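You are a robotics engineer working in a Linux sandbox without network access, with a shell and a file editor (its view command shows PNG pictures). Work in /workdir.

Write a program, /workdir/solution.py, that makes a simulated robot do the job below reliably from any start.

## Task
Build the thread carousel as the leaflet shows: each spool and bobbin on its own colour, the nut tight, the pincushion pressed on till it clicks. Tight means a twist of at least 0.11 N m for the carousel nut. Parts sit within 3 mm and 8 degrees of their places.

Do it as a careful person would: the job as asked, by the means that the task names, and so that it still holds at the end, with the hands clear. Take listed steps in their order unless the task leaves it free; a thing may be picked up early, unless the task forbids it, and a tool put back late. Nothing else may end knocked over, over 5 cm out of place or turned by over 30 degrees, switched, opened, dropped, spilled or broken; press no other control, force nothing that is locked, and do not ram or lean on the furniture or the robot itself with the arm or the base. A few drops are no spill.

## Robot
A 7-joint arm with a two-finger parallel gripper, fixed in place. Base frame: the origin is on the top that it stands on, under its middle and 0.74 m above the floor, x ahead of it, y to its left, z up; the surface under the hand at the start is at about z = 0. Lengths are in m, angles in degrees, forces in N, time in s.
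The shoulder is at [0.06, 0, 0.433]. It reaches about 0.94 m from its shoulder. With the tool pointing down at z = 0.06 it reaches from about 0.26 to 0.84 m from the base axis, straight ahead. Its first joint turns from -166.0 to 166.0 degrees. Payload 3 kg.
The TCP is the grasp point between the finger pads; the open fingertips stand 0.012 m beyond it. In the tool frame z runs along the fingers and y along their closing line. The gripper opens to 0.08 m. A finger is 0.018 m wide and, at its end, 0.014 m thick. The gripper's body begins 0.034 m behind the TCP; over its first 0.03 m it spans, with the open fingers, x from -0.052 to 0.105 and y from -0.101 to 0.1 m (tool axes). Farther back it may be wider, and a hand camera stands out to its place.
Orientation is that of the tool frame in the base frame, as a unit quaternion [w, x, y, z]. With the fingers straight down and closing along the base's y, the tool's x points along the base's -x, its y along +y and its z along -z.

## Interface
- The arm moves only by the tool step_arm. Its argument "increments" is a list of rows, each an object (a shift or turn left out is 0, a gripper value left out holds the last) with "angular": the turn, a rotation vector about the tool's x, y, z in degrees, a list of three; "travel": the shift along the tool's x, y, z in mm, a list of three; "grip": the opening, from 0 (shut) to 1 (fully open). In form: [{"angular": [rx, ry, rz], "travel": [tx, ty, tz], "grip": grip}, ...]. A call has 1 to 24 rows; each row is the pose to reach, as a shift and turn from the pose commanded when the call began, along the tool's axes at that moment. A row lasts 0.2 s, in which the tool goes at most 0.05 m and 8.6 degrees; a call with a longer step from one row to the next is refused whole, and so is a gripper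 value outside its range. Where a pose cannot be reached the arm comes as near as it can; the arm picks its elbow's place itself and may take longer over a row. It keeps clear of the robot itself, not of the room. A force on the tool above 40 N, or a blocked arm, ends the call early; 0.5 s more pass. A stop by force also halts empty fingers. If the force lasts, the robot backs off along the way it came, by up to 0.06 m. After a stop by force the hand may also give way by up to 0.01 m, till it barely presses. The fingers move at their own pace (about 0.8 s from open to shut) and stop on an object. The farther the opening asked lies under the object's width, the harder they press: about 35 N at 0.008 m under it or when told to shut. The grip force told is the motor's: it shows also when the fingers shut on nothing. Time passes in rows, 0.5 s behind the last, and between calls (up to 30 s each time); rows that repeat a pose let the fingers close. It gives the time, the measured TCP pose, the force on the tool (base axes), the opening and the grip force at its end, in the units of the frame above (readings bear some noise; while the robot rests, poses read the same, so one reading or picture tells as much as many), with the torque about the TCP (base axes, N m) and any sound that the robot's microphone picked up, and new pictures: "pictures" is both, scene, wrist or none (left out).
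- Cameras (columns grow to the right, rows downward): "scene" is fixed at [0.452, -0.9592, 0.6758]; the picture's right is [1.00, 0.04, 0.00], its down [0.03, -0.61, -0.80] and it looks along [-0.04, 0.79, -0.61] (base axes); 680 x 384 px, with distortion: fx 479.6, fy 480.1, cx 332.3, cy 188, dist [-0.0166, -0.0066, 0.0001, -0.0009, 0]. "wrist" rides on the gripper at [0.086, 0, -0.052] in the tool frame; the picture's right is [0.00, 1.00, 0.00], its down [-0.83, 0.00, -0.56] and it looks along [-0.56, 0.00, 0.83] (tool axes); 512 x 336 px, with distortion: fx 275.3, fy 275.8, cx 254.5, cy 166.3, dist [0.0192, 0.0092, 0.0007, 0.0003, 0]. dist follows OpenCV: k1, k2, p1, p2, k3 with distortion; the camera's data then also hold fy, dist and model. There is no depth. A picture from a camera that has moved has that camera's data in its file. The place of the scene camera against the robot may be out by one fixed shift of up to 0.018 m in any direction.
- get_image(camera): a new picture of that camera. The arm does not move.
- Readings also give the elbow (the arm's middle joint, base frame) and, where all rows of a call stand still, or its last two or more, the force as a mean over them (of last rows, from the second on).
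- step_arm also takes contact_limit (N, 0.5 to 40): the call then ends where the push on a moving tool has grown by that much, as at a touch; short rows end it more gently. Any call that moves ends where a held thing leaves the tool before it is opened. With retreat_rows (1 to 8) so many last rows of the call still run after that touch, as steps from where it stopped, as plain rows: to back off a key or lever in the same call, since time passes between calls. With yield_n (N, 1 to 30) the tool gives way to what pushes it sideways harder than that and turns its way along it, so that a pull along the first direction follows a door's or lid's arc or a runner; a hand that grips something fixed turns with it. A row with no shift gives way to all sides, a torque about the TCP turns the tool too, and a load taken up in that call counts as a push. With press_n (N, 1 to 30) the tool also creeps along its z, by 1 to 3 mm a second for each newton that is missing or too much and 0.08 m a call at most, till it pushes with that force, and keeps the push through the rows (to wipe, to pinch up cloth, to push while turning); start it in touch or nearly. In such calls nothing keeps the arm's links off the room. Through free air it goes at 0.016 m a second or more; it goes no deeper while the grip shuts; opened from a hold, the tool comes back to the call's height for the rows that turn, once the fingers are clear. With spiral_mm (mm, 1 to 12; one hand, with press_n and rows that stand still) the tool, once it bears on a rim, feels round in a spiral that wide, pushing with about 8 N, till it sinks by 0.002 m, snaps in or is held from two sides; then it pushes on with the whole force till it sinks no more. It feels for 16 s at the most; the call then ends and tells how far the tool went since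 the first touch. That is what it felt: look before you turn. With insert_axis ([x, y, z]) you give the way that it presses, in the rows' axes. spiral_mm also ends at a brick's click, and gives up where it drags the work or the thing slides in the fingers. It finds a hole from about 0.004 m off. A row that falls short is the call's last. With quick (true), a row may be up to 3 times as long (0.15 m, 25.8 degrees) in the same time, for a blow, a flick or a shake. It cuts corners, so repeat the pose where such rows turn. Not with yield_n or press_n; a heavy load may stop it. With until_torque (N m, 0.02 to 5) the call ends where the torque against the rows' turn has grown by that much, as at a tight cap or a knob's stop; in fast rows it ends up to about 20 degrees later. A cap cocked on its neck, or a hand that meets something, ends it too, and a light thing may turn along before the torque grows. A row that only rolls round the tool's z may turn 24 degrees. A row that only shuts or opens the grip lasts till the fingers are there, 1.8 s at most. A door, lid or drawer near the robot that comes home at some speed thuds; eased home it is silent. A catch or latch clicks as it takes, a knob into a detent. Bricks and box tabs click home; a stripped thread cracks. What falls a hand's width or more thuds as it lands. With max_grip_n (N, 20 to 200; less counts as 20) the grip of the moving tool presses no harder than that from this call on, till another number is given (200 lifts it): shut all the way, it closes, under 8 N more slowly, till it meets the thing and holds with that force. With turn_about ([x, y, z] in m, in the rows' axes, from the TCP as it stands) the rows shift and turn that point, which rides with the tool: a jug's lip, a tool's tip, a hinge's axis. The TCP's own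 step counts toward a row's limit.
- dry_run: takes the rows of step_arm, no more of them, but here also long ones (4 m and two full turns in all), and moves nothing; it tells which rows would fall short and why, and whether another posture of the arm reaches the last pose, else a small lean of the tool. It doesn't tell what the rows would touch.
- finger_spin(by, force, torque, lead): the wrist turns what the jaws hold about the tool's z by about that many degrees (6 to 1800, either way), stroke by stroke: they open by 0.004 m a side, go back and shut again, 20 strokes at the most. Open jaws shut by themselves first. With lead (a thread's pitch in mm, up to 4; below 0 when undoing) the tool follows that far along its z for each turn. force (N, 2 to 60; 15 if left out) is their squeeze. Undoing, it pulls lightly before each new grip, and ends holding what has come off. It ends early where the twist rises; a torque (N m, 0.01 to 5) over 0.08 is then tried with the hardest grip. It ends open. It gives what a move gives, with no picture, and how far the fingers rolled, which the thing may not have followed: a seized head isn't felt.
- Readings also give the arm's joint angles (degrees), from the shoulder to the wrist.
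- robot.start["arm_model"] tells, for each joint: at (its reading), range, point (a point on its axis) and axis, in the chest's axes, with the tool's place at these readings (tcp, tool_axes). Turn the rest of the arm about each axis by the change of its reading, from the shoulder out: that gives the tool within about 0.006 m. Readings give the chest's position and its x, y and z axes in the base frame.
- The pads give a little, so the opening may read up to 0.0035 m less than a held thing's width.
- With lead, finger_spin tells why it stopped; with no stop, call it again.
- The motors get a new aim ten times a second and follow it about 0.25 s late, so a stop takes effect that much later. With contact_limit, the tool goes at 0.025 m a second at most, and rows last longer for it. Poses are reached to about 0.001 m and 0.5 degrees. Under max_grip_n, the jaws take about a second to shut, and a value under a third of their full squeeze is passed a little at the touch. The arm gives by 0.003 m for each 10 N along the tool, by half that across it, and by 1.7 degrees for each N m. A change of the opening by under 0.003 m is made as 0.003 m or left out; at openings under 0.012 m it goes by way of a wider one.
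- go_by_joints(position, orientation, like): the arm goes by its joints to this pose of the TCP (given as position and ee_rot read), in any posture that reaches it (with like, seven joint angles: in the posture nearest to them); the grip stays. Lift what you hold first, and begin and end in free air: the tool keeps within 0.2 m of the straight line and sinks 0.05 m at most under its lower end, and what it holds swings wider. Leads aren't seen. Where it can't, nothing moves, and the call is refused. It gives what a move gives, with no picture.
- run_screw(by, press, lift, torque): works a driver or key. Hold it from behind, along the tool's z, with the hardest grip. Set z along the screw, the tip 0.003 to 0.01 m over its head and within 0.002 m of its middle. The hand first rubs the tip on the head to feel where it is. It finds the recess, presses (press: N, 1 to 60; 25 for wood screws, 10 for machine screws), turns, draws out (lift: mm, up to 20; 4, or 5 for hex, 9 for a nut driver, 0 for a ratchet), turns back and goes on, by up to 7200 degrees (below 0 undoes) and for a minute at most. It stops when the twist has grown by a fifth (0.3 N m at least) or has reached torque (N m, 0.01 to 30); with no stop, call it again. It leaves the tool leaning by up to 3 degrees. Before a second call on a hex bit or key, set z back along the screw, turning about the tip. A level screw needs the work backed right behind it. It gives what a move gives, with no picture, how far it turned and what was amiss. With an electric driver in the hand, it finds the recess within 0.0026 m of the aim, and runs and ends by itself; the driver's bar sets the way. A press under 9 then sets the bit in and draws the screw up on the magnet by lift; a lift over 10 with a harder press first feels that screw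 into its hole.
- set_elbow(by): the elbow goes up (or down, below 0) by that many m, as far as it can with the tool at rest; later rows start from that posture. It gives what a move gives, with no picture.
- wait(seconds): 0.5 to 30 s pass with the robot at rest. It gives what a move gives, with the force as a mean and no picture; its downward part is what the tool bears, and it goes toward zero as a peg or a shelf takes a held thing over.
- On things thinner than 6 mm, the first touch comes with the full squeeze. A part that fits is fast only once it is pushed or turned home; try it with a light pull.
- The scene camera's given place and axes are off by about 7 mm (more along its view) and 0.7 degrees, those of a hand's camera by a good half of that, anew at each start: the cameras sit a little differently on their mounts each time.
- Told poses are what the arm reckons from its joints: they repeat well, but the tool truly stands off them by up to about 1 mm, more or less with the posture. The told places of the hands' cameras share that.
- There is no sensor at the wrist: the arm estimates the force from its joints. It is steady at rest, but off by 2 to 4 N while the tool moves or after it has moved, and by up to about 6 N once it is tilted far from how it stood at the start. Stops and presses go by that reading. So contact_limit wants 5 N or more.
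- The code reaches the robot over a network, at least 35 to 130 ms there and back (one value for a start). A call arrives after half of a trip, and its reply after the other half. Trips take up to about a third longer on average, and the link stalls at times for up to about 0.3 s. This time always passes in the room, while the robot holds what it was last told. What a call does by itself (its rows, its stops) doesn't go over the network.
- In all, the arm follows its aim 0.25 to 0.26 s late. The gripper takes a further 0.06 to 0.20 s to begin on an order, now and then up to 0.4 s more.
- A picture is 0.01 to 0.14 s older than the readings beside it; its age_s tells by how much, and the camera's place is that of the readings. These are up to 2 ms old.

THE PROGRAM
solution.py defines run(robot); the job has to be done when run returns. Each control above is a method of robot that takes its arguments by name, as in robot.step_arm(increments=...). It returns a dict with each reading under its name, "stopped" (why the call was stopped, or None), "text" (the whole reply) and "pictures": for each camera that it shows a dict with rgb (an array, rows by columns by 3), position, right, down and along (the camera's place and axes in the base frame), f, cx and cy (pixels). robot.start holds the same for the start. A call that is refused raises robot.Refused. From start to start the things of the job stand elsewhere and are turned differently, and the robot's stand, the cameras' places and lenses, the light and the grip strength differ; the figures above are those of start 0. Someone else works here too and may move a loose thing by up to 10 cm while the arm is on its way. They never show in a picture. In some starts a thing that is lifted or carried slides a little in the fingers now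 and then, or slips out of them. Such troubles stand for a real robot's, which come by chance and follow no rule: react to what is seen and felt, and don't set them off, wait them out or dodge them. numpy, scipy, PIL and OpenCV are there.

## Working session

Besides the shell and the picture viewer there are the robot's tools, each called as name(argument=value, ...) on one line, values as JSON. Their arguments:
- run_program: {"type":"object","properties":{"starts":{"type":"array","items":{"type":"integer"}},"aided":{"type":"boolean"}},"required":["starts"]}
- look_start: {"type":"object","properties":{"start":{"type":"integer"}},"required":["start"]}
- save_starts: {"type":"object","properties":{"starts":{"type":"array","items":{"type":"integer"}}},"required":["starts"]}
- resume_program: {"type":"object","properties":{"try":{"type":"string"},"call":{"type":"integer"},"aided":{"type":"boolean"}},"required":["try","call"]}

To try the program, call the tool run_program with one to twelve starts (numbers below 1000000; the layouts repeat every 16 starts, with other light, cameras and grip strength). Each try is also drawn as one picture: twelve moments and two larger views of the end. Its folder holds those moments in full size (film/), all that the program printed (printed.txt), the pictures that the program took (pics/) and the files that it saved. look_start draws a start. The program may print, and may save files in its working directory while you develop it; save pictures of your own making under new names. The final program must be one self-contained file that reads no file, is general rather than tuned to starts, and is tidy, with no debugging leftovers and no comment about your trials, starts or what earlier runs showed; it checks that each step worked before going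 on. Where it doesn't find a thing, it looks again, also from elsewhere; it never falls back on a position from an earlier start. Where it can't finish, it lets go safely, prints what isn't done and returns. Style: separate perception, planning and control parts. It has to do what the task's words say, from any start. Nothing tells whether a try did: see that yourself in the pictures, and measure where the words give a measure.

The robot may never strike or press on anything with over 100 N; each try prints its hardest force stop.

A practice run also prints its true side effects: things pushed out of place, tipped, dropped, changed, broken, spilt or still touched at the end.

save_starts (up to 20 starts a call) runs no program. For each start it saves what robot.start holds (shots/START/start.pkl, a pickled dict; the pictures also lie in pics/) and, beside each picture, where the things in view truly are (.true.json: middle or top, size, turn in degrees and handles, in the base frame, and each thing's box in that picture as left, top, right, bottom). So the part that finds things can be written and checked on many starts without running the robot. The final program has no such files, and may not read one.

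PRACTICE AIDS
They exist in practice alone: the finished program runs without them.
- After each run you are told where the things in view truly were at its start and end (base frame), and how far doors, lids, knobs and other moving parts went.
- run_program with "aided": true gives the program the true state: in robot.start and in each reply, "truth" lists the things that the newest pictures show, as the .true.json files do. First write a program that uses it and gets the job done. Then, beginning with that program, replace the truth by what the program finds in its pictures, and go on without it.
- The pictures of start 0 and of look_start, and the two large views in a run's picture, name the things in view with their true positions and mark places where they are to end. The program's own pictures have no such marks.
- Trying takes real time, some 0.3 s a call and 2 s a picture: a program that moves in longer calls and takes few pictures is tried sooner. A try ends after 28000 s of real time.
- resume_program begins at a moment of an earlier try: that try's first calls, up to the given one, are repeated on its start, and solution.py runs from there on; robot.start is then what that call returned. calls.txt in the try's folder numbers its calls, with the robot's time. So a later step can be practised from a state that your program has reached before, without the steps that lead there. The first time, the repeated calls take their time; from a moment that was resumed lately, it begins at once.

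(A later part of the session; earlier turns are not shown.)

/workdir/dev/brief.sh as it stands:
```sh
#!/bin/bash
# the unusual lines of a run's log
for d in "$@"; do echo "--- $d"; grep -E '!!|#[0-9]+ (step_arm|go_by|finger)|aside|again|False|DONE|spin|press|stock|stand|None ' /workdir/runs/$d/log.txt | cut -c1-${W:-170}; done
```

run_program(starts=[6000,6001,6002,6003,6004,6005,6006,6007,6008,6009,6010,6011])

```text
start 6000: the program ran to its end; ended at 1325 s after 594 calls; force stops 0; side effects: none; picture: runs/047_start6000/film.png
truly, at the start (base frame, m): carousel foot middle [0.472, -0.191, 0.085], turned -45.0 degrees; bearing ring middle [0.457, -0.341, 0.012], turned 150.0 degrees; bearing ring middle [0.5, -0.407, 0.011], turned -33.0 degrees; large tier middle [0.639, -0.265, 0.039], turned -45.0 degrees; cotton spool middle [0.228, -0.122, 0.029], turned 33.0 degrees; cotton spool middle [0.314, -0.181, 0.029], turned -49.0 degrees; cotton spool middle [0.306, -0.113, 0.029], turned -10.0 degrees; cotton spool middle [0.358, -0.135, 0.029], turned 167.0 degrees; cotton spool middle [0.309, 0.073, 0.029], turned 114.0 degrees; cotton spool middle [0.531, -0.105, 0.029], turned -69.0 degrees; small tier middle [0.429, 0.054, 0.026], turned 134.0 degrees; machine bobbin middle [0.65, -0.483, 0.018], turned 47.0 degrees; machine bobbin middle [0.478, -0.377, 0.014], turned 94.0 degrees; machine bobbin middle [0.686, -0.362, 0.014], turned -142.0 degrees; machine bobbin middle [0.729, -0.446, 0.009], turned -7.0 degrees; button dish middle [0.398, -0.284, 0.014], turned -44.0 degrees
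truly, at the end (base frame, m): large tier middle [0.472, -0.191, 0.063], turned -45.0 degrees; cotton spool middle [0.512, -0.152, 0.061], turned 147.0 degrees; cotton spool middle [0.434, -0.229, 0.061], turned -101.0 degrees; cotton spool middle [0.42, -0.176, 0.061], turned 155.0 degrees; cotton spool middle [0.525, -0.205, 0.061], turned -9.0 degrees; cotton spool middle [0.459, -0.137, 0.061], turned -141.0 degrees; cotton spool middle [0.486, -0.244, 0.061], turned -4.0 degrees; small tier middle [0.472, -0.191, 0.12], turned -45.0 degrees; machine bobbin middle [0.447, -0.166, 0.116], turned -49.0 degrees; machine bobbin middle [0.446, -0.217, 0.116], turned 98.0 degrees; machine bobbin middle [0.498, -0.166, 0.116], turned -146.0 degrees; machine bobbin middle [0.497, -0.217, 0.116], turned -163.0 degrees; button dish middle [0.472, -0.191, 0.144], turned 101.0 degrees; carousel nut middle [0.472, -0.191, 0.166], turned -18.0 degrees; round pincushion middle [0.472, -0.191, 0.191], turned -83.0 degrees; carousel project board middle [0.487, -0.177, 0.013], turned -45.0 degrees

start 6001: the program ran to its end; ended at 1369 s after 585 calls; force stops 0; side effects: none; picture: runs/047_start6001/film.png
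truly, at the start (base frame, m): carousel foot middle [0.56, 0.161, 0.085], turned 2.0 degrees; bearing ring middle [0.291, 0.154, 0.012], turned 141.0 degrees; bearing ring middle [0.354, 0.02, 0.01], turned 138.0 degrees; large tier middle [0.728, 0.23, 0.039], turned 2.0 degrees; cotton spool middle [0.386, 0.158, 0.029], turned 156.0 degrees; cotton spool middle [0.441, 0.037, 0.029], turned -167.0 degrees; cotton spool middle [0.495, 0.059, 0.029], turned -57.0 degrees; cotton spool middle [0.284, -0.013, 0.014], turned 178.0 degrees; cotton spool middle [0.261, 0.293, 0.029], turned -92.0 degrees; cotton spool middle [0.319, 0.272, 0.029], turned -162.0 degrees; small tier middle [0.452, 0.263, 0.026], turned 2.0 degrees; machine bobbin middle [0.803, 0.11, 0.018], turned 178.0 degrees; machine bobbin middle [0.635, 0.057, 0.014], turned -88.0 degrees; machine bobbin middle [0.774, 0.018, 0.01], turned 4.0 degrees; machine bobbin middle [0.734, 0.084, 0.024], turned -79.0 degrees; button dish middle [0.571, 0.281, 0.014], turned 2.0 degrees
truly, at the end (base frame, m): carousel foot middle [0.56, 0.16, 0.085], turned 1.0 degrees; large tier middle [0.559, 0.16, 0.063], turned 5.0 degrees; cotton spool middle [0.555, 0.215, 0.061], turned -19.0 degrees; cotton spool middle [0.565, 0.106, 0.061], turned -52.0 degrees; cotton spool middle [0.514, 0.129, 0.061], turned 78.0 degrees; cotton spool middle [0.604, 0.192, 0.061], turned 175.0 degrees; cotton spool middle [0.509, 0.183, 0.061], turned 122.0 degrees; cotton spool middle [0.61, 0.137, 0.061], turned -117.0 degrees; small tier middle [0.559, 0.16, 0.12], turned 2.0 degrees; machine bobbin middle [0.523, 0.159, 0.116], turned 93.0 degrees; machine bobbin middle [0.561, 0.124, 0.116], turned -155.0 degrees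; machine bobbin middle [0.558, 0.197, 0.116], turned -21.0 degrees; machine bobbin middle [0.596, 0.162, 0.116], turned 82.0 degrees; button dish middle [0.559, 0.161, 0.144], turned -104.0 degrees; carousel nut middle [0.56, 0.16, 0.166], turned -40.0 degrees; round pincushion middle [0.56, 0.16, 0.191], turned 173.0 degrees

start 6002: the program ran to its end; ended at 1328 s after 615 calls; force stops 0; side effects: none; picture: runs/047_start6002/film.png
truly, at the start (base frame, m): carousel foot middle [0.469, -0.182, 0.085], turned -45.0 degrees; bearing ring middle [0.542, -0.333, 0.012], turned 90.0 degrees; bearing ring middle [0.193, -0.036, 0.012], turned 144.0 degrees; large tier middle [0.635, -0.256, 0.039], turned -45.0 degrees; cotton spool middle [0.289, -0.236, 0.014], turned -37.0 degrees; cotton spool middle [0.407, -0.302, 0.029], turned 30.0 degrees; cotton spool middle [0.259, -0.139, 0.029], turned 113.0 degrees; cotton spool middle [0.372, -0.224, 0.029], turned 56.0 degrees; cotton spool middle [0.28, 0.048, 0.029], turned 54.0 degrees; cotton spool middle [0.369, 0.056, 0.029], turned 53.0 degrees; small tier middle [0.469, -0.033, 0.026], turned -45.0 degrees; machine bobbin middle [0.666, -0.122, 0.006], turned -32.0 degrees; machine bobbin middle [0.53, -0.317, 0.019], turned -153.0 degrees; machine bobbin middle [0.727, -0.357, 0.014], turned -140.0 degrees; machine bobbin middle [0.518, -0.282, 0.014], turned 132.0 degrees; button dish middle [0.564, -0.108, 0.014], turned -45.0 degrees
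truly, at the end (base frame, m): carousel foot middle [0.469, -0.182, 0.085], turned -45.0 degrees; large tier middle [0.469, -0.182, 0.063], turned -46.0 degrees; cotton spool middle [0.509, -0.144, 0.061], turned -85.0 degrees; cotton spool middle [0.43, -0.22, 0.061], turned 54.0 degrees; cotton spool middle [0.416, -0.166, 0.061], turned -73.0 degrees; cotton spool middle [0.522, -0.197, 0.061], turned -159.0 degrees; cotton spool middle [0.456, -0.129, 0.061], turned 149.0 degrees; cotton spool middle [0.482, -0.235, 0.061], turned 8.0 degrees; small tier middle [0.469, -0.182, 0.12], turned -47.0 degrees; machine bobbin middle [0.444, -0.156, 0.116], turned -118.0 degrees; machine bobbin middle [0.442, -0.207, 0.116], turned 91.0 degrees; machine bobbin middle [0.495, -0.158, 0.116], turned 75.0 degrees; machine bobbin middle [0.493, -0.209, 0.116], turned -135.0 degrees; button dish middle [0.469, -0.182, 0.144], turned -141.0 degrees; carousel nut middle [0.469, -0.182, 0.166], turned -133.0 degrees; round pincushion middle [0.469, -0.182, 0.191], turned -60.0 degrees

start 6003: the program ran to its end; ended at 1212 s after 558 calls; force stops 0; side effects: none; picture: runs/047_start6003/film.png
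truly, at the start (base frame, m): carousel foot middle [0.469, -0.253, 0.085], turned -45.0 degrees; bearing ring middle [0.433, -0.371, 0.012], turned -96.0 degrees; bearing ring middle [0.231, -0.21, 0.009], turned -126.0 degrees; large tier middle [0.635, -0.327, 0.039], turned -45.0 degrees; cotton spool middle [0.397, -0.318, 0.029], turned 122.0 degrees; cotton spool middle [0.199, -0.146, 0.029], turned 155.0 degrees; cotton spool middle [0.378, -0.186, 0.029], turned -19.0 degrees; cotton spool middle [0.272, -0.06, 0.029], turned 46.0 degrees; cotton spool middle [0.387, 0.012, 0.029], turned 131.0 degrees; cotton spool middle [0.318, 0.018, 0.029], turned 76.0 degrees; small tier middle [0.438, -0.096, 0.026], turned -45.0 degrees; machine bobbin middle [0.795, -0.324, 0.01], turned 163.0 degrees; machine bobbin middle [0.749, -0.449, 0.014], turned -72.0 degrees; machine bobbin middle [0.721, -0.253, 0.01], turned 168.0 degrees; machine bobbin middle [0.758, -0.293, 0.01], turned -45.0 degrees; button dish middle [0.615, -0.173, 0.014], turned 128.0 degrees
truly, at the end (base frame, m): carousel foot middle [0.469, -0.253, 0.085], turned -45.0 degrees; large tier middle [0.469, -0.253, 0.063], turned -45.0 degrees; cotton spool middle [0.508, -0.214, 0.061], turned -136.0 degrees; cotton spool middle [0.43, -0.291, 0.061], turned 110.0 degrees; cotton spool middle [0.417, -0.238, 0.061], turned 135.0 degrees; cotton spool middle [0.522, -0.267, 0.061], turned 80.0 degrees; cotton spool middle [0.455, -0.2, 0.061], turned 27.0 degrees; cotton spool middle [0.483, -0.306, 0.061], turned 41.0 degrees; small tier middle [0.469, -0.253, 0.12], turned -47.0 degrees; machine bobbin middle [0.444, -0.227, 0.116], turned 58.0 degrees; machine bobbin middle [0.443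, -0.278, 0.116], turned 31.0 degrees; machine bobbin middle [0.495, -0.228, 0.116], turned 13.0 degrees; machine bobbin middle [0.494, -0.279, 0.116], turned 49.0 degrees; button dish middle [0.469, -0.253, 0.144], turned 133.0 degrees; carousel nut middle [0.469, -0.253, 0.166], turned -128.0 degrees; round pincushion middle [0.469, -0.253, 0.191], turned 104.0 degrees

start 6004: the program ran to its end; ended at 1297 s after 586 calls; force stops 0; side effects: none; picture: runs/047_start6004/film.png
truly, at the start (base frame, m): carousel foot middle [0.434, -0.284, 0.085], turned -46.0 degrees; bearing ring middle [0.193, -0.107, 0.012], turned -69.0 degrees; bearing ring middle [0.202, -0.238, 0.01], turned 134.0 degrees; large tier middle [0.598, -0.362, 0.039], turned -46.0 degrees; cotton spool middle [0.405, -0.407, 0.029], turned -22.0 degrees; cotton spool middle [0.364, -0.352, 0.029], turned -23.0 degrees; cotton spool middle [0.149, -0.173, 0.029], turned -103.0 degrees; cotton spool middle [0.265, -0.186, 0.029], turned 34.0 degrees; cotton spool middle [0.357, 0.019, 0.029], turned 133.0 degrees; cotton spool middle [0.418, -0.038, 0.029], turned -136.0 degrees; small tier middle [0.437, -0.135, 0.026], turned -46.0 degrees; machine bobbin middle [0.557, -0.466, 0.014], turned -50.0 degrees; machine bobbin middle [0.353, -0.2, 0.014], turned -152.0 degrees; machine bobbin middle [0.324, -0.377, 0.006], turned -92.0 degrees; machine bobbin middle [0.62, -0.605, 0.006], turned 138.0 degrees; button dish middle [0.284, -0.325, 0.012], turned 152.0 degrees
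truly, at the end (base frame, m): large tier middle [0.433, -0.284, 0.063], turned -48.0 degrees; cotton spool middle [0.474, -0.247, 0.061], turned -50.0 degrees; cotton spool middle [0.393, -0.321, 0.061], turned -171.0 degrees; cotton spool middle [0.381, -0.267, 0.061], turned -161.0 degrees; cotton spool middle [0.486, -0.301, 0.061], turned 86.0 degrees; cotton spool middle [0.421, -0.23, 0.061], turned -84.0 degrees; cotton spool middle [0.445, -0.338, 0.061], turned -4.0 degrees; small tier middle [0.434, -0.284, 0.12], turned -49.0 degrees; machine bobbin middle [0.409, -0.256, 0.116], turned -142.0 degrees; machine bobbin middle [0.406, -0.308, 0.116], turned -90.0 degrees; machine bobbin middle [0.461, -0.259, 0.116], turned 90.0 degrees; machine bobbin middle [0.457, -0.311, 0.116], turned -31.0 degrees; button dish middle [0.434, -0.284, 0.144], turned 75.0 degrees; carousel nut middle [0.434, -0.284, 0.166], turned 119.0 degrees; round pincushion middle [0.434, -0.284, 0.191], turned 135.0 degrees; carousel project board middle [0.448, -0.27, 0.013], turned -46.0 degrees

start 6005: the program ran to its end; ended at 1304 s after 567 calls; force stops 0; side effects: none; picture: runs/047_start6005/film.png
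truly, at the start (base frame, m): carousel foot middle [0.51, 0.203, 0.085], turned 0.0 degrees; bearing ring middle [0.222, 0.075, 0.012], turned -105.0 degrees; bearing ring middle [0.558, 0.083, 0.012], turned -170.0 degrees; large tier middle [0.68, 0.268, 0.039], turned 0.0 degrees; cotton spool middle [0.327, 0.201, 0.029], turned -2.0 degrees; cotton spool middle [0.23, 0.194, 0.029], turned -123.0 degrees; cotton spool middle [0.493, 0.05, 0.014], turned 0.0 degrees; cotton spool middle [0.364, 0.039, 0.014], turned 7.0 degrees; cotton spool middle [0.289, 0.295, 0.029], turned 70.0 degrees; cotton spool middle [0.216, 0.27, 0.029], turned 63.0 degrees; small tier middle [0.405, 0.308, 0.026], turned 0.0 degrees; machine bobbin middle [0.404, 0.081, 0.014], turned -67.0 degrees; machine bobbin middle [0.881, 0.116, 0.006], turned -46.0 degrees; machine bobbin middle [0.769, 0.094, 0.019], turned -77.0 degrees; machine bobbin middle [0.651, 0.092, 0.018], turned 124.0 degrees; button dish middle [0.525, 0.323, 0.014], turned 0.0 degrees
truly, at the end (base frame, m): carousel foot middle [0.51, 0.203, 0.085], turned 0.0 degrees; large tier middle [0.51, 0.203, 0.063], turned 1.0 degrees; cotton spool middle [0.508, 0.258, 0.061], turned -170.0 degrees; cotton spool middle [0.511, 0.148, 0.061], turned 179.0 degrees; cotton spool middle [0.462, 0.174, 0.061], turned -177.0 degrees; cotton spool middle [0.556, 0.231, 0.061], turned -69.0 degrees; cotton spool middle [0.461, 0.229, 0.061], turned 62.0 degrees; cotton spool middle [0.558, 0.176, 0.061], turned 15.0 degrees; small tier middle [0.51, 0.203, 0.12], turned 1.0 degrees; machine bobbin middle [0.473, 0.202, 0.116], turned 113.0 degrees; machine bobbin middle [0.51, 0.167, 0.116], turned 64.0 degrees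; machine bobbin middle [0.51, 0.238, 0.116], turned -57.0 degrees; machine bobbin middle [0.546, 0.203, 0.116], turned 31.0 degrees; button dish middle [0.51, 0.203, 0.144], turned -28.0 degrees; carousel nut middle [0.51, 0.203, 0.166], turned -169.0 degrees; round pincushion middle [0.51, 0.203, 0.191], turned 140.0 degrees

start 6006: the program ran to its end; ended at 1266 s after 565 calls; force stops 0; side effects: none; picture: runs/047_start6006/film.png
truly, at the start (base frame, m): carousel foot middle [0.46, 0.253, 0.085], turned 0.0 degrees; bearing ring middle [0.255, 0.115, 0.009], turned 72.0 degrees; bearing ring middle [0.34, 0.218, 0.012], turned 0.0 degrees; large tier middle [0.63, 0.318, 0.039], turned 0.0 degrees; cotton spool middle [0.369, 0.084, 0.014], turned -3.0 degrees; cotton spool middle [0.243, 0.247, 0.029], turned -96.0 degrees; cotton spool middle [0.276, 0.199, 0.029], turned -91.0 degrees; cotton spool middle [0.181, 0.22, 0.029], turned 29.0 degrees; cotton spool middle [0.127, 0.328, 0.029], turned -90.0 degrees; cotton spool middle [0.242, 0.346, 0.029], turned 177.0 degrees; small tier middle [0.355, 0.358, 0.026], turned 0.0 degrees; machine bobbin middle [0.734, 0.208, 0.014], turned 93.0 degrees; machine bobbin middle [0.8, 0.168, 0.014], turned 6.0 degrees; machine bobbin middle [0.482, 0.134, 0.014], turned 23.0 degrees; machine bobbin middle [0.827, 0.308, 0.01], turned 85.0 degrees; button dish middle [0.475, 0.373, 0.014], turned 0.0 degrees
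truly, at the end (base frame, m): large tier middle [0.461, 0.253, 0.063], turned 1.0 degrees; cotton spool middle [0.46, 0.308, 0.061], turned 86.0 degrees; cotton spool middle [0.462, 0.197, 0.061], turned 145.0 degrees; cotton spool middle [0.414, 0.224, 0.061], turned 49.0 degrees; cotton spool middle [0.507, 0.281, 0.061], turned 60.0 degrees; cotton spool middle [0.412, 0.28, 0.061], turned 171.0 degrees; cotton spool middle [0.509, 0.226, 0.061], turned 158.0 degrees; small tier middle [0.46, 0.253, 0.12], turned -1.0 degrees; machine bobbin middle [0.424, 0.254, 0.116], turned 19.0 degrees; machine bobbin middle [0.46, 0.217, 0.116], turned 96.0 degrees; machine bobbin middle [0.461, 0.289, 0.116], turned -168.0 degrees; machine bobbin middle [0.496, 0.252, 0.116], turned -101.0 degrees; button dish middle [0.46, 0.252, 0.144], turned -89.0 degrees; carousel nut middle [0.46, 0.253, 0.166], turned 51.0 degrees; round pincushion middle [0.46, 0.253, 0.191], turned -22.0 degrees; carousel project board middle [0.46, 0.273, 0.013], turned 0.0 degrees

start 6007: the program ran to its end; ended at 1218 s after 547 calls; force stops 0; side effects: none; picture: runs/047_start6007/film.png
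truly, at the start (base frame, m): carousel foot middle [0.46, 0.253, 0.085], turned 0.0 degrees; bearing ring middle [0.595, 0.11, 0.008], turned 34.0 degrees; bearing ring middle [0.386, 0.11, 0.008], turned 0.0 degrees; large tier middle [0.63, 0.318, 0.039], turned 0.0 degrees; cotton spool middle [0.271, 0.223, 0.029], turned -1.0 degrees; cotton spool middle [0.166, 0.209, 0.029], turned -150.0 degrees; cotton spool middle [0.331, 0.133, 0.029], turned 126.0 degrees; cotton spool middle [0.16, 0.358, 0.029], turned 102.0 degrees; cotton spool middle [0.26, 0.317, 0.029], turned -63.0 degrees; small tier middle [0.355, 0.358, 0.026], turned 0.0 degrees; machine bobbin middle [0.489, 0.147, 0.014], turned 96.0 degrees; machine bobbin middle [0.606, 0.138, 0.018], turned -177.0 degrees; machine bobbin middle [0.577, 0.428, 0.011], turned 136.0 degrees; machine bobbin middle [0.799, 0.182, 0.014], turned -141.0 degrees; button dish middle [0.506, 0.366, 0.014], turned -107.0 degrees; carousel nut middle [0.764, 0.264, 0.023], turned 124.0 degrees
truly, at the end (base frame, m): large tier middle [0.46, 0.253, 0.063], turned 1.0 degrees; cotton spool middle [0.46, 0.308, 0.061], turned 90.0 degrees; cotton spool middle [0.461, 0.198, 0.061], turned 161.0 degrees; cotton spool middle [0.413, 0.225, 0.061], turned 55.0 degrees; cotton spool middle [0.507, 0.281, 0.061], turned 167.0 degrees; cotton spool middle [0.412, 0.28, 0.061], turned 22.0 degrees; cotton spool middle [0.508, 0.226, 0.061], turned -143.0 degrees; small tier middle [0.46, 0.252, 0.12], turned 4.0 degrees; machine bobbin middle [0.463, 0.216, 0.116], turned 58.0 degrees; machine bobbin middle [0.458, 0.288, 0.116], turned -76.0 degrees; machine bobbin middle [0.496, 0.254, 0.116], turned 13.0 degrees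; button dish middle [0.46, 0.252, 0.144], turned -115.0 degrees; carousel nut middle [0.46, 0.253, 0.166], turned -85.0 degrees; round pincushion middle [0.46, 0.253, 0.191], turned -29.0 degrees; carousel project board middle [0.46, 0.273, 0.013], turned 0.0 degrees; leaflet middle [0.458, 0.576, 0.133], turned 1.0 degrees

start 6008: the program ran to its end; ended at 1788 s after 534 calls; force stops 0; side effects: none; picture: runs/047_start6008/film.png
truly, at the start (base frame, m): carousel foot middle [0.525, 0.252, 0.085], turned -1.0 degrees; bearing ring middle [0.243, 0.185, 0.012], turned 5.0 degrees; bearing ring middle [0.515, 0.132, 0.012], turned 136.0 degrees; large tier middle [0.696, 0.315, 0.039], turned -1.0 degrees; cotton spool middle [0.585, 0.082, 0.014], turned -6.0 degrees; cotton spool middle [0.289, 0.099, 0.014], turned 179.0 degrees; cotton spool middle [0.328, 0.235, 0.029], turned -102.0 degrees; cotton spool middle [0.417, 0.226, 0.029], turned -179.0 degrees; cotton spool middle [0.328, 0.35, 0.029], turned 149.0 degrees; cotton spool middle [0.23, 0.312, 0.029], turned -74.0 degrees; small tier middle [0.422, 0.359, 0.026], turned -1.0 degrees; machine bobbin middle [0.824, 0.196, 0.014], turned 179.0 degrees; machine bobbin middle [0.652, 0.204, 0.014], turned -151.0 degrees; machine bobbin middle [0.885, 0.157, 0.006], turned 16.0 degrees; machine bobbin middle [0.702, 0.11, 0.01], turned -157.0 degrees; button dish middle [0.525, 0.401, 0.014], turned -73.0 degrees
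truly, at the end (base frame, m): carousel foot middle [0.525, 0.252, 0.085], turned -1.0 degrees; large tier middle [0.526, 0.252, 0.063], turned -1.0 degrees; cotton spool middle [0.527, 0.307, 0.061], turned 44.0 degrees; cotton spool middle [0.524, 0.197, 0.061], turned -75.0 degrees; cotton spool middle [0.478, 0.226, 0.061], turned -72.0 degrees; cotton spool middle [0.574, 0.279, 0.061], turned -171.0 degrees; cotton spool middle [0.479, 0.281, 0.061], turned 148.0 degrees; cotton spool middle [0.572, 0.224, 0.061], turned 104.0 degrees; small tier middle [0.526, 0.252, 0.12], turned -1.0 degrees; machine bobbin middle [0.824, 0.196, 0.014], turned 179.0 degrees; machine bobbin middle [0.525, 0.216, 0.116], turned -141.0 degrees; machine bobbin middle [0.885, 0.157, 0.006], turned 16.0 degrees; machine bobbin middle [0.562, 0.252, 0.116], turned 115.0 degrees; button dish middle [0.525, 0.401, 0.014], turned -73.0 degrees; carousel nut middle [0.832, 0.347, 0.023], turned -142.0 degrees; round pincushion middle [0.761, 0.108, 0.025], turned 4.0 degrees

start 6009: the program ran to its end; ended at 1420 s after 646 calls; force stops 0; side effects: none; picture: runs/047_start6009/film.png
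truly, at the start (base frame, m): carousel foot middle [0.482, 0.11, 0.085], turned 2.0 degrees; bearing ring middle [0.535, -0.018, 0.012], turned -23.0 degrees; bearing ring middle [0.349, 0.1, 0.012], turned 62.0 degrees; large tier middle [0.65, 0.18, 0.039], turned 2.0 degrees; cotton spool middle [0.575, 0.037, 0.029], turned 84.0 degrees; cotton spool middle [0.255, 0.1, 0.029], turned 77.0 degrees; cotton spool middle [0.193, 0.008, 0.029], turned -175.0 degrees; cotton spool middle [0.266, -0.064, 0.014], turned 175.0 degrees; cotton spool middle [0.283, 0.244, 0.029], turned -75.0 degrees; cotton spool middle [0.211, 0.232, 0.029], turned 53.0 degrees; small tier middle [0.374, 0.211, 0.026], turned 2.0 degrees; machine bobbin middle [0.834, 0.24, 0.011], turned 102.0 degrees; machine bobbin middle [0.488, -0.032, 0.006], turned 96.0 degrees; machine bobbin middle [0.724, 0.059, 0.014], turned -154.0 degrees; machine bobbin middle [0.614, -0.032, 0.01], turned -176.0 degrees; button dish middle [0.483, 0.252, 0.014], turned -13.0 degrees
truly, at the end (base frame, m): carousel foot middle [0.482, 0.11, 0.085], turned 1.0 degrees; large tier middle [0.483, 0.109, 0.063], turned 0.0 degrees; cotton spool middle [0.483, 0.164, 0.061], turned -153.0 degrees; cotton spool middle [0.483, 0.054, 0.061], turned 7.0 degrees; cotton spool middle [0.435, 0.081, 0.061], turned 56.0 degrees; cotton spool middle [0.53, 0.137, 0.061], turned -153.0 degrees; cotton spool middle [0.435, 0.137, 0.061], turned 166.0 degrees; cotton spool middle [0.53, 0.082, 0.061], turned -6.0 degrees; small tier middle [0.482, 0.109, 0.12], turned 3.0 degrees; machine bobbin middle [0.447, 0.107, 0.116], turned -79.0 degrees; machine bobbin middle [0.484, 0.073, 0.116], turned 89.0 degrees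; machine bobbin middle [0.481, 0.145, 0.116], turned 177.0 degrees; machine bobbin middle [0.519, 0.111, 0.116], turned -167.0 degrees; button dish middle [0.483, 0.109, 0.144], turned -152.0 degrees; carousel nut middle [0.482, 0.11, 0.166], turned 51.0 degrees; round pincushion middle [0.482, 0.11, 0.191], turned 33.0 degrees

start 6010: the program ran to its end; ended at 1449 s after 654 calls; force stops 0; side effects: none; picture: runs/047_start6010/film.png
truly, at the start (base frame, m): carousel foot middle [0.46, 0.253, 0.085], turned 0.0 degrees; bearing ring middle [0.448, 0.109, 0.008], turned 29.0 degrees; bearing ring middle [0.237, 0.124, 0.012], turned -85.0 degrees; large tier middle [0.63, 0.318, 0.039], turned 0.0 degrees; cotton spool middle [0.394, 0.08, 0.014], turned 178.0 degrees; cotton spool middle [0.324, 0.152, 0.029], turned -14.0 degrees; cotton spool middle [0.268, 0.19, 0.029], turned -87.0 degrees; cotton spool middle [0.17, 0.204, 0.029], turned 6.0 degrees; cotton spool middle [0.247, 0.339, 0.029], turned -14.0 degrees; cotton spool middle [0.173, 0.306, 0.029], turned 16.0 degrees; small tier middle [0.355, 0.358, 0.026], turned 0.0 degrees; machine bobbin middle [0.714, 0.136, 0.014], turned -154.0 degrees; machine bobbin middle [0.672, 0.432, 0.01], turned -23.0 degrees; machine bobbin middle [0.551, 0.192, 0.014], turned 19.0 degrees; machine bobbin middle [0.784, 0.342, 0.014], turned -66.0 degrees; button dish middle [0.475, 0.373, 0.014], turned 0.0 degrees
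truly, at the end (base frame, m): large tier middle [0.46, 0.253, 0.063], turned 0.0 degrees; cotton spool middle [0.46, 0.308, 0.061], turned -95.0 degrees; cotton spool middle [0.46, 0.198, 0.061], turned -93.0 degrees; cotton spool middle [0.412, 0.226, 0.061], turned 82.0 degrees; cotton spool middle [0.508, 0.28, 0.061], turned 25.0 degrees; cotton spool middle [0.413, 0.28, 0.061], turned -173.0 degrees; cotton spool middle [0.508, 0.225, 0.061], turned 96.0 degrees; small tier middle [0.461, 0.253, 0.12], turned 0.0 degrees; machine bobbin middle [0.425, 0.252, 0.116], turned 116.0 degrees; machine bobbin middle [0.461, 0.217, 0.116], turned -3.0 degrees; machine bobbin middle [0.461, 0.288, 0.116], turned 118.0 degrees; machine bobbin middle [0.497, 0.253, 0.116], turned 117.0 degrees; button dish middle [0.46, 0.253, 0.144], turned -90.0 degrees; carousel nut middle [0.46, 0.253, 0.166], turned 4.0 degrees; round pincushion middle [0.46, 0.253, 0.191], turned 127.0 degrees; carousel project board middle [0.46, 0.273, 0.013], turned 0.0 degrees

start 6011: the program ran to its end; ended at 870 s after 407 calls; force stops 3, the hardest at 46 N; side effects: none; picture: runs/047_start6011/film.png
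truly, at the start (base frame, m): carousel foot middle [0.1, 0.309, 0.083], turned -83.0 degrees; bearing ring middle [0.244, 0.352, 0.012], turned -117.0 degrees; bearing ring middle [0.238, 0.503, 0.012], turned 175.0 degrees; large tier middle [0.318, 0.17, 0.039], turned -90.0 degrees; cotton spool middle [0.197, 0.559, 0.029], turned -134.0 degrees; cotton spool middle [0.258, 0.453, 0.029], turned 167.0 degrees; cotton spool middle [0.109, 0.441, 0.021], turned -107.0 degrees; cotton spool middle [0.09, 0.513, 0.014], turned -83.0 degrees; cotton spool middle [0.388, 0.641, 0.029], turned 16.0 degrees; cotton spool middle [0.305, 0.64, 0.029], turned 176.0 degrees; small tier middle [0.358, 0.445, 0.026], turned -90.0 degrees; machine bobbin middle [0.433, 0.166, 0.01], turned 62.0 degrees; machine bobbin middle [0.44, 0.059, 0.01], turned 96.0 degrees; machine bobbin middle [0.234, 0.068, 0.014], turned 96.0 degrees; machine bobbin middle [0.259, 0.315, 0.014], turned -82.0 degrees; button dish middle [0.373, 0.325, 0.014], turned -90.0 degrees
truly, at the end (base frame, m): carousel foot middle [0.139, 0.429, 0.085], turned 177.0 degrees; bearing ring middle [0.27, 0.423, 0.011], turned -144.0 degrees; large tier middle [0.139, 0.428, 0.072], turned 161.0 degrees; cotton spool middle [0.197, 0.56, 0.028], turned -134.0 degrees; cotton spool middle [0.157, 0.481, 0.07], turned -24.0 degrees; cotton spool middle [0.067, 0.465, 0.021], turned -105.0 degrees; cotton spool middle [0.208, 0.244, 0.022], turned -66.0 degrees; cotton spool middle [0.388, 0.642, 0.028], turned 16.0 degrees; cotton spool middle [0.103, 0.47, 0.071], turned -143.0 degrees; small tier middle [0.358, 0.446, 0.025], turned -90.0 degrees; machine bobbin middle [0.438, 0.164, 0.006], turned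 61.0 degrees; machine bobbin middle [0.44, 0.059, 0.01], turned 96.0 degrees; machine bobbin middle [0.234, 0.069, 0.013], turned 96.0 degrees; machine bobbin middle [0.259, 0.316, 0.013], turned -82.0 degrees; button dish middle [0.373, 0.326, 0.014], turned -90.0 degrees; carousel nut middle [0.382, 0.008, 0.023], turned 101.0 degrees
```

```bash
cd /workdir; W=150 dev/brief.sh 047_start60{00,01,02,03,04,05,06,07,08,09,10} | grep -vE ' spin | press|finger_spin|stock|stand|heard: (snap|thud)|DONE' | uniq | cut -c1-130 | head -90
```

```text
--- 047_start6000
 227 == aside first ring #37
 368  confirm None None #125
 368 !! red spool: the red spool has moved
1236 == aside pincushion #548
--- 047_start6001
 202  find again yellow bobbin #33
 206  found again yellow bobbin [732.4  83.3  23.9]
 249 == aside pincushion #37
 258  confirm None None #45
 258 !! pincushion: the pincushion has moved
 258 == aside pincushion #45
1000 == aside nut #502
--- 047_start6002
 200 == aside red bobbin #35
 925 == aside nut #511
 963 == aside nut #532
--- 047_start6003
1136 == aside pincushion #511
--- 047_start6004
 241 !! first ring: the first ring slipped out of the fingers
 275 == aside first ring #66
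 571  find again green bobbin #237
 576  found again green bobbin [ 323.8 -377.2    5.9]
--- 047_start6005
 284  confirm None None #77
 284 !! large tier: the large tier has moved
 383  find again second ring #145
 389  found again second ring [222.4  75.1  12. ]
1202 == aside pincushion #521
--- 047_start6006
 186 == aside yellow bobbin #33
 618  confirm None None #297
 618 !! second ring: the second ring has moved
--- 047_start6007
 382    #137 go_by_joints stopped: the held thing left the tool; the commanded pose is now the measured one heard: None F [0.7, 0.
 382 !! orange spool: the orange spool slipped out of the fingers
--- 047_start6008
 195  find again second ring #33
 199  found again second ring [515.2 132.2  12. ]
 229 == aside yellow bobbin #37
 279 == aside green bobbin #58
 394 !! green bobbin: there is no way to take the green bobbin
 394 == aside green bobbin #65
 498 !! green bobbin: there is no way to take the green bobbin
 498 == aside green bobbin #69
 651 !! green bobbin: there is no way to take the green bobbin
 651 == aside green bobbin #73
 818 !! green bobbin: there is no way to take the green bobbin
 818 == aside green bobbin #77
 945 !! green bobbin: there is no way to take the green bobbin
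 945 == aside green bobbin #81
1016 !! green bobbin: there is no way to take the green bobbin
1016 == aside green bobbin #85
1075 !! green bobbin: there is no way to take the green bobbin
1075 == aside green bobbin #89
1133 !! green bobbin: there is no way to take the green bobbin
1133 == aside green bobbin #93
1190 !! green bobbin: there is no way to take the green bobbin
1190 == aside green bobbin #97
1250 !! green bobbin: there is no way to take the green bobbin
1250 == aside green bobbin #101
1311 !! green bobbin: there is no way to take the green bobbin
1311 == aside green bobbin #105
1377 !! green bobbin: there is no way to take the green bobbin
1418  find again red bobbin #146
1420  found again red bobbin [651.1 204.4  13.9]
1431    #157 step_arm stopped: stopped in row 6: the held thing left the tool; the commanded pose is now the measured one heard: N
1431 !! large tier: the large tier slipped out of the fingers
1476    #201 step_arm stopped: stopped in row 4: the held thing left the tool; the commanded pose is now the measured one heard: N
1476 !! red spool: the red spool slipped out of the fingers
1795 == aside green bobbin #487
1848 !! green bobbin: there is no way to take the green bobbin
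1860 == aside green bobbin #491
1915 !! green bobbin: there is no way to take the green bobbin
1928 == aside green bobbin #495
1979 !! green bobbin: there is no way to take the green bobbin
1990 == aside green bobbin #499
2045 !! green bobbin: there is no way to take the green bobbin
2056 == aside green bobbin #503
2108 !! green bobbin: there is no way to take the green bobbin
2119 == aside green bobbin #507
2168 !! green bobbin: there is no way to take the green bobbin
2179 == aside green bobbin #511
2227 !! green bobbin: there is no way to take the green bobbin
2238 == aside green bobbin #515
2285 !! green bobbin: there is no way to take the green bobbin
2297 == aside green bobbin #519
2343 !! green bobbin: there is no way to take the green bobbin
2354 == aside green bobbin #523
```

```bash
cd /workdir; sed -n 1,75p runs/047_start6011/log.txt | cut -c1-165
```

```text
 181 stock #29 mount [-1.5 -1.7  0.4]
 181 == stand #29
 190  inspect foot [ 99.8 309.3  82.6] tilt 6 err -
 190 == aside second ring #33
 196  inspect second ring [244.6 352.7  12. ] tilt 0 err -
 198  pick psi 0  c0.0(y74 p0 r0 o43)
 201  confirm [-0.  -0.3 -0.1] - #41
 210    #46 go_by_joints stopped: the held thing left the tool; the commanded pose is now the measured one heard: None F [1.4, -0.8, 1.2] 
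 210 !! foot: the second ring slipped out of the fingers
 210 == stand #47
 218  inspect foot [100.2 309.6  83.3] tilt 6 err -
 218 == aside foot #51
 219  pick psi 23  c0.5(y140 p28 r0 o23)
 223  confirm [-0.1 -0.1 -0. ] - #55
 234  in hand [-22.9   0.3  46.7] told [ 0.  -0.5  0.4] d [-2.8  0.7 -2.4] psi 25.9 y 0.1 p0.73 e0.80 s1.1 o9.9 err - #63
 237  let go at [193.9 379.4  88. ] F [-0.9, 1.2, -10.3] #64
 238 == stand #66
 242  inspect foot [194.7 379.4  85. ] tilt 0 err -
 282 == first ring #71
 295  inspect first ring [239.2 503.6  12. ] tilt 0 err -
 298  pick psi -0  c0.0(y88 p0 r0 o43)
 301  confirm [-0.3 -0.3 -0.1] - #80
 307  thread c0.8(y68 p1 r-0 o37) #84
 312  in hand [ 0.4  0.2 10.5] told [-0.3 -0.3 -0.2] d [0. 0. 0.] psi 0.5 y -0.0 p0.82 e0.57 s2.1 o29.0 err - #89
 312  carrier True p0.80 e0.70 s1.1 yaw -74.2 err -
 316  in hand [ 0.4  0.2 10.5] told [ 0.2 -0.2 -0.8] d [0. 0. 0.] psi 0.5 y -0.0 p0.83 e0.60 s2.1 o29.0 err - #91
 316  carrier True p0.81 e0.68 s1.1 yaw -75.2 err -
 321  lower (0, 0) end 98.0 got 98.3 rise 138.0  #93
 321  let go at [194.8 379.5 125.5] F [0.4, 0.3, 0.9] #93
 322    #94 step_arm stopped:  heard: thud F [0.4, 0.2, 1.4] 
 328  carrier True p0.74 e0.68 s1.8 yaw -74.4 err -
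 329  seated True p0.70 e0.67 s4.4 off [ 0.2  0.6 -0.7] err - #101
 329 == large tier #101
 335  inspect large tier [318.8 170.5  38.9] tilt 0 err -
 348  pick psi -10  c0.4(y-138 p-10 r0 o38)
 351  confirm [ 0.3 -0.  -0.2] - #110
 367  thread c0.8(y-137 p-10 r0 o32) #121
 373  in hand [ 4.4  0.5 25.2] told [-0.4  0.5 -0. ] d [0.1 0.  0.1] psi -9.8 y 0.2 p0.63 e0.88 s1.7 o25.2 err - #126
 373  carrier True p0.00 e0.00 s0.0 yaw -74.4 err -
 377  in hand [ 4.4  0.5 25.2] told [-0.2  0.4 -0.4] d [ 0. -0. -0.] psi -9.8 y 0.2 p0.63 e0.88 s1.7 o25.2 err - #128
 377  carrier True p0.00 e0.00 s0.0 yaw -74.4 err -
 389  lower (0, 0) end 47.9 got 48.7 rise 130.0  #130
 389  let go at [195.1 379.5 111.1] F [0.2, 1.5, 0.4] #130
 394  carrier True p0.00 e0.67 s0.0 yaw -74.2 err -
 395  seated True p0.73 e0.90 s5.0 off [ 0.1  0.1 -0.1] err - #136
 395 == red spool #136
 400  inspect red spool [259.2 456.   28.9] tilt 0 err -
 400  pick psi 0  c0.2(y-116 p0 r0 o42)
 404  confirm [0.2 0.  0. ] - #147
 409  thread c0.0(y153 p-0 r0 o36) #151
 416  in hand [-0.   0.4  6.3] told [ 0.1 -0.3 -0.4] d [0. 0. 0.] psi -0.4 y 0.0 p0.89 e0.79 s1.4 o27.5 err - #157
 417  carrier True p0.64 e0.89 s1.8 yaw 179.4 err -
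 420  in hand [-0.   0.4  6.3] told [ 0.2 -0.1 -0.4] d [0. 0. 0.] psi -0.4 y 0.0 p0.79 e0.79 s1.4 o27.5 err - #159
 420  carrier True p0.60 e0.86 s1.7 yaw 179.4 err -
 423  lower (0, 0) end 0.0 got 0.4 rise 26.0  #160
 423  let go at [140.4 379.9  60.7] F [-0.5, 1.6, 0.2] #160
 428  carrier True p0.64 e0.91 s4.3 yaw 179.5 err -
 428  seated True p0.68 e0.77 s3.1 off [-0.   0.6  0.1] err - #166
 428 == orange spool #166
 431  inspect orange spool [305.7 640.9  29. ] tilt 0 err -
 432  pick psi -0  c0.0(y113 p0 r0 o42)
 434  confirm [-0.3 -0.5 -0.1] - #174
 440  thread c0.2(y-97 p-0 r0 o36) #178
 447  in hand [0.4 0.4 6.6] told [-0.1  0.  -0.4] d [0. 0. 0.] psi -0.5 y -0.0 p0.43 e0.77 s1.5 o28.1 err - #184
 448  carrier True p0.82 e0.88 s1.6 yaw 179.4 err -
 451  in hand [0.4 0.4 6.6] told [ 0.1 -0.3 -0.5] d [0. 0. 0.] psi -0.5 y -0.0 p0.66 e0.77 s1.5 o28.1 err - #186
 451  carrier True p0.82 e0.86 s1.4 yaw 179.4 err -
 455  lower (0, 0) end 0.0 got 0.6 rise 26.0  #187
 455  let go at [167.8 332.1  60.7] F [0.7, 0.9, 0.8] #187
 464  carrier True p0.60 e0.91 s3.8 yaw 179.5 err -
 464  seated True p0.80 e0.75 s3.0 off [-0.3 -0.2 -0.3] err - #197
 464 == yellow spool #197
 468  inspect yellow spool [ 90.6 513.8  14.5] tilt 90 err -
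 469  pick psi -45  c1.3(y-173 p45 r0 o42)
 471  confirm [-0.1 -0.5  0. ] - #207
```

```bash
cd /workdir; sed -n 76,140p runs/047_start6011/log.txt | cut -c1-190; echo; grep -n "inspect green bobbin" runs/047_start6008/log.txt | cut -c1-90 | head -8; sed -n 6,30p runs/047_start6008/log.txt | cut -c1-150
```

```text
 476  thread c0.2(y-180 p-45 r-0 o36) #211
 490  in hand [2.6 0.4 5.7] told [-0.7 -0.1 -0.4] d [0. 0. 0.] psi -45.4 y -0.1 p0.92 e0.67 s1.5 o27.3 err - #217
 490  carrier True p0.09 e0.89 s0.8 yaw 179.3 err -
 495  in hand [2.6 0.4 5.7] told [-0.5 -0.2 -0.1] d [0. 0. 0.] psi -45.4 y -0.1 p0.70 e0.66 s1.5 o27.3 err - #219
 498  carrier True p-0.06 e0.63 s0.5 yaw -59.5 err -
 524  in hand [2.6 0.4 5.7] told [ 0.5  2.3 -2.3] d [0. 0. 0.] psi -45.4 y -0.1 p0.00 e0.00 s0.0 o27.3 err - #222
 530  carrier True p-0.46 e0.20 s0.4 yaw 158.1 err -
 542  in hand [2.6 0.4 5.7] told [ 0.1  2.6 -3.4] d [0. 0. 0.] psi -45.4 y -0.1 p0.00 e0.00 s0.0 o27.3 err - #224
 548  carrier True p-0.14 e0.18 s0.4 yaw 109.1 err -
 557  in hand [2.6 0.4 5.7] told [-0.1  2.3 -3.8] d [0. 0. 0.] psi -45.4 y -0.1 p0.00 e0.00 s0.0 o27.3 err - #226
 564  carrier True p-0.24 e0.19 s0.3 yaw 61.7 err -
 572  lower (0, 0) end 0.0 got 31.0 rise 26.0 STOP #227
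 579  in hand [2.6 0.4 5.7] told [-0.4  1.3 -1.3] d [0. 0. 0.] psi -45.4 y -0.1 p0.00 e0.00 s0.0 o27.3 err - #229
 583  carrier True p-0.14 e0.20 s0.3 yaw 86.9 err -
 594  in hand [2.6 0.4 5.7] told [-0.8  1.7 -0.6] d [0. 0. 0.] psi -45.4 y -0.1 p0.00 e0.00 s0.0 o27.3 err - #231
 599  carrier True p-0.16 e0.19 s0.3 yaw 61.3 err -
 607  lower (0, 0) end 0.0 got 29.4 rise 26.0 STOP #232
 614  in hand [2.6 0.4 5.7] told [-0.5 -0.8  0.7] d [0. 0. 0.] psi -45.4 y -0.1 p0.00 e0.00 s0.0 o27.3 err - #234
 621  carrier True p-0.16 e0.14 s0.4 yaw 46.3 err -
 633  in hand [2.6 0.4 5.7] told [-0.7 -1.3  0. ] d [0. 0. 0.] psi -45.4 y -0.1 p0.00 e0.00 s0.0 o27.3 err - #236
 638  carrier True p-0.06 e0.13 s0.3 yaw 2.4 err -
 648  in hand [2.6 0.4 5.7] told [-0.4 -1.1 -0.2] d [0. 0. 0.] psi -45.4 y -0.1 p0.00 e0.00 s0.0 o27.3 err - #238
 652  carrier True p-0.17 e0.17 s0.3 yaw 22.0 err -
 662  lower (0.9, 0) end 0.0 got 28.0 rise 26.0 STOP #239
 671  in hand [2.6 0.4 5.7] told [ 0.4 -0.2  0.5] d [0. 0. 0.] psi -45.4 y -0.1 p0.00 e0.00 s0.0 o27.3 err - #241
 677  carrier False p-0.36 e0.11 s0.3 yaw 4.6 err -
 677 !! yellow spool: the large tier is not where it was
 695    #244 go_by_joints stopped: the force on the tool passed its limit at 46 N (the readings are from after the stop); the commanded pose is n heard: None F [1.3, -0.8, 1.0] 
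 696 !! yellow spool: the arm was stopped: the force on the tool passed its limit at 46 N (the readings are from after the stop); the commanded pose is now the measured one
 706  in hand [3.3 0.5 5.1] told [-0.2  0.1 -0.4] d [ 0.7  0.1 -0.7] psi -45.3 y -0.2 p0.86 e0.71 s1.5 o27.3 err - #250
 709  let go at [290.1 538.6  24.3] F [1.1, 0.6, 2.3] #251
 784 == yellow spool #258
 792  find again purple spool #262
 846 !! yellow spool: the purple spool is not in sight
 846 == yellow spool #299
 850  inspect yellow spool [291.3 539.   22.5] tilt 90 err -
 855  pick psi 80  c1.8(y-120 p-10 r0 o42)
 858  confirm [ 0.   0.4 -0.2] - #307
 863  thread c0.6(y-161 p80 r-0 o36) #311
 872    REFUSED after #314 from [103.0, 16.6, -1.8, 134.7, -45.1, 62.7, -41.1] [0.0799, 0.4331, 0.2157] to [122.   39.2 -12.1 143.2 -87.8  72.7   1.6] [0.135 0.379 0.123]
 873    REFUSED after #315 from [109.9, 27.8, -4.4, 138.8, -67.2, 68.9, -19.3] [0.1118, 0.3947, 0.1586] to [122.   39.2 -12.1 143.2 -87.8  72.7   1.6] [0.135 0.379 0.123]
 873    REFUSED after #316 from [113.3, 33.2, -5.9, 141.0, -78.4, 71.8, -8.5] [0.1248, 0.3841, 0.138] to [122.   39.2 -12.1 143.2 -87.8  72.7   1.6] [0.135 0.379 0.123]
 873 !! yellow spool: go_by_joints was refused: it found no way there; nothing moved
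 886  in hand [-0.4  0.5  5.4] told [ 0.4  0.1 -0.3] d [0. 0. 0.] psi 80.3 y 0.1 p0.49 e0.80 s1.2 o27.3 err - #322
 888  let go at [290.  538.8  23.3] F [1.5, 0.7, 1.6] #323
 889 == yellow spool #325
 894  find again purple spool #329
 900  found again purple spool [ 67.8 464.3  21. ]
 900  inspect yellow spool [290.  538.6  22.4] tilt 90 err -
 902  pick psi 62  c1.4(y-110 p-28 r0 o42)
 906  confirm [-0.2  0.3 -0.4] - #338
 913  thread c0.4(y160 p62 r-0 o36) #342
 920    #344 go_by_joints stopped: the force on the tool passed its limit at 40 N (the readings are from after the stop); the commanded pose is n heard: None F [0.2, 1.6, 7.3] 
 922 !! yellow spool: the arm was stopped: the force on the tool passed its limit at 40 N (the readings are from after the stop); the commanded pose is now the measured one
 941  in hand [1.2 0.4 5.4] told [-0.   0.1 -0.2] d [0. 0. 0.] psi 61.8 y 0.1 p0.75 e0.65 s0.9 o27.3 err - #350
 944  let go at [290.1 538.1  31. ] F [2.3, 0.5, 3.3] #351
 946 == yellow spool #353
 949  inspect yellow spool [292.  538.9  28.9] tilt 0 err -
 950  pick psi 0  c0.0(y-110 p0 r0 o42)
 952  confirm [ 0.5 -0.1 -0. ] - #361
 957  thread c0.1(y-150 p-0 r-0 o36) #365
 962  in hand [0.1 0.4 6.2] told [-0.1 -0.2 -0.4] d [0. 0. 0.] psi -0.2 y -0.0 p0.80 e0.75 s1.4 o28.1 err - #370
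 963  carrier False p-0.39 e0.14 s1.5 yaw 18.2 err -
 968  in hand [0.1 0.4 3.6] told [ 1.5 -0.4 -4.6] d [ 0.   0.  -2.6] psi -0.7 y -0.0 p0.48 e0.57 s1.3 o28.1 err - #372
 970  carrier False p-0.42 e0.10 s1.4 yaw -1.9 err -

13: 288  inspect green bobbin [884.8 157.2   5.9] tilt 0 err -
16: 403  inspect green bobbin [884.7 157.1   5.9] tilt 0 err -
19: 507  inspect green bobbin [884.4 157.1   5.9] tilt 0 err -
22: 660  inspect green bobbin [884.5 157.1   5.9] tilt 0 err -
25: 828  inspect green bobbin [884.7 157.2   5.9] tilt 0 err -
28: 953  inspect green bobbin [884.5 157.    5.9] tilt 0 err -
31:1024  inspect green bobbin [884.9 157.1   5.9] tilt 0 err -
34:1083  inspect green bobbin [884.4 157.2   5.9] tilt 0 err -
 229 == aside yellow bobbin #37
 234  inspect yellow bobbin [701.8 110.4  10.6] tilt 29 err -
 242  pick psi 22  c1.6(y130 p0 r-9 o34)
 245  confirm [-0.1 -0.1  0.4] - #46
 260  in hand [-0.2  0.   9.3] told [ 0.1 -0.2  0. ] d [0. 0. 0.] psi 20.9 y 0.0 p0.96 e0.55 s2.5 o19.4 err - #55
 262  let go at [350.7 289.5  15.7] F [0.2, -0.2, 2.3] #56
 279 == aside green bobbin #58
 288  inspect green bobbin [884.8 157.2   5.9] tilt 0 err -
 394 !! green bobbin: there is no way to take the green bobbin
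 394 == aside green bobbin #65
 403  inspect green bobbin [884.7 157.1   5.9] tilt 0 err -
 498 !! green bobbin: there is no way to take the green bobbin
 498 == aside green bobbin #69
 507  inspect green bobbin [884.4 157.1   5.9] tilt 0 err -
 651 !! green bobbin: there is no way to take the green bobbin
 651 == aside green bobbin #73
 660  inspect green bobbin [884.5 157.1   5.9] tilt 0 err -
 818 !! green bobbin: there is no way to take the green bobbin
 818 == aside green bobbin #77
 828  inspect green bobbin [884.7 157.2   5.9] tilt 0 err -
 945 !! green bobbin: there is no way to take the green bobbin
 945 == aside green bobbin #81
 953  inspect green bobbin [884.5 157.    5.9] tilt 0 err -
1016 !! green bobbin: there is no way to take the green bobbin
1016 == aside green bobbin #85
```

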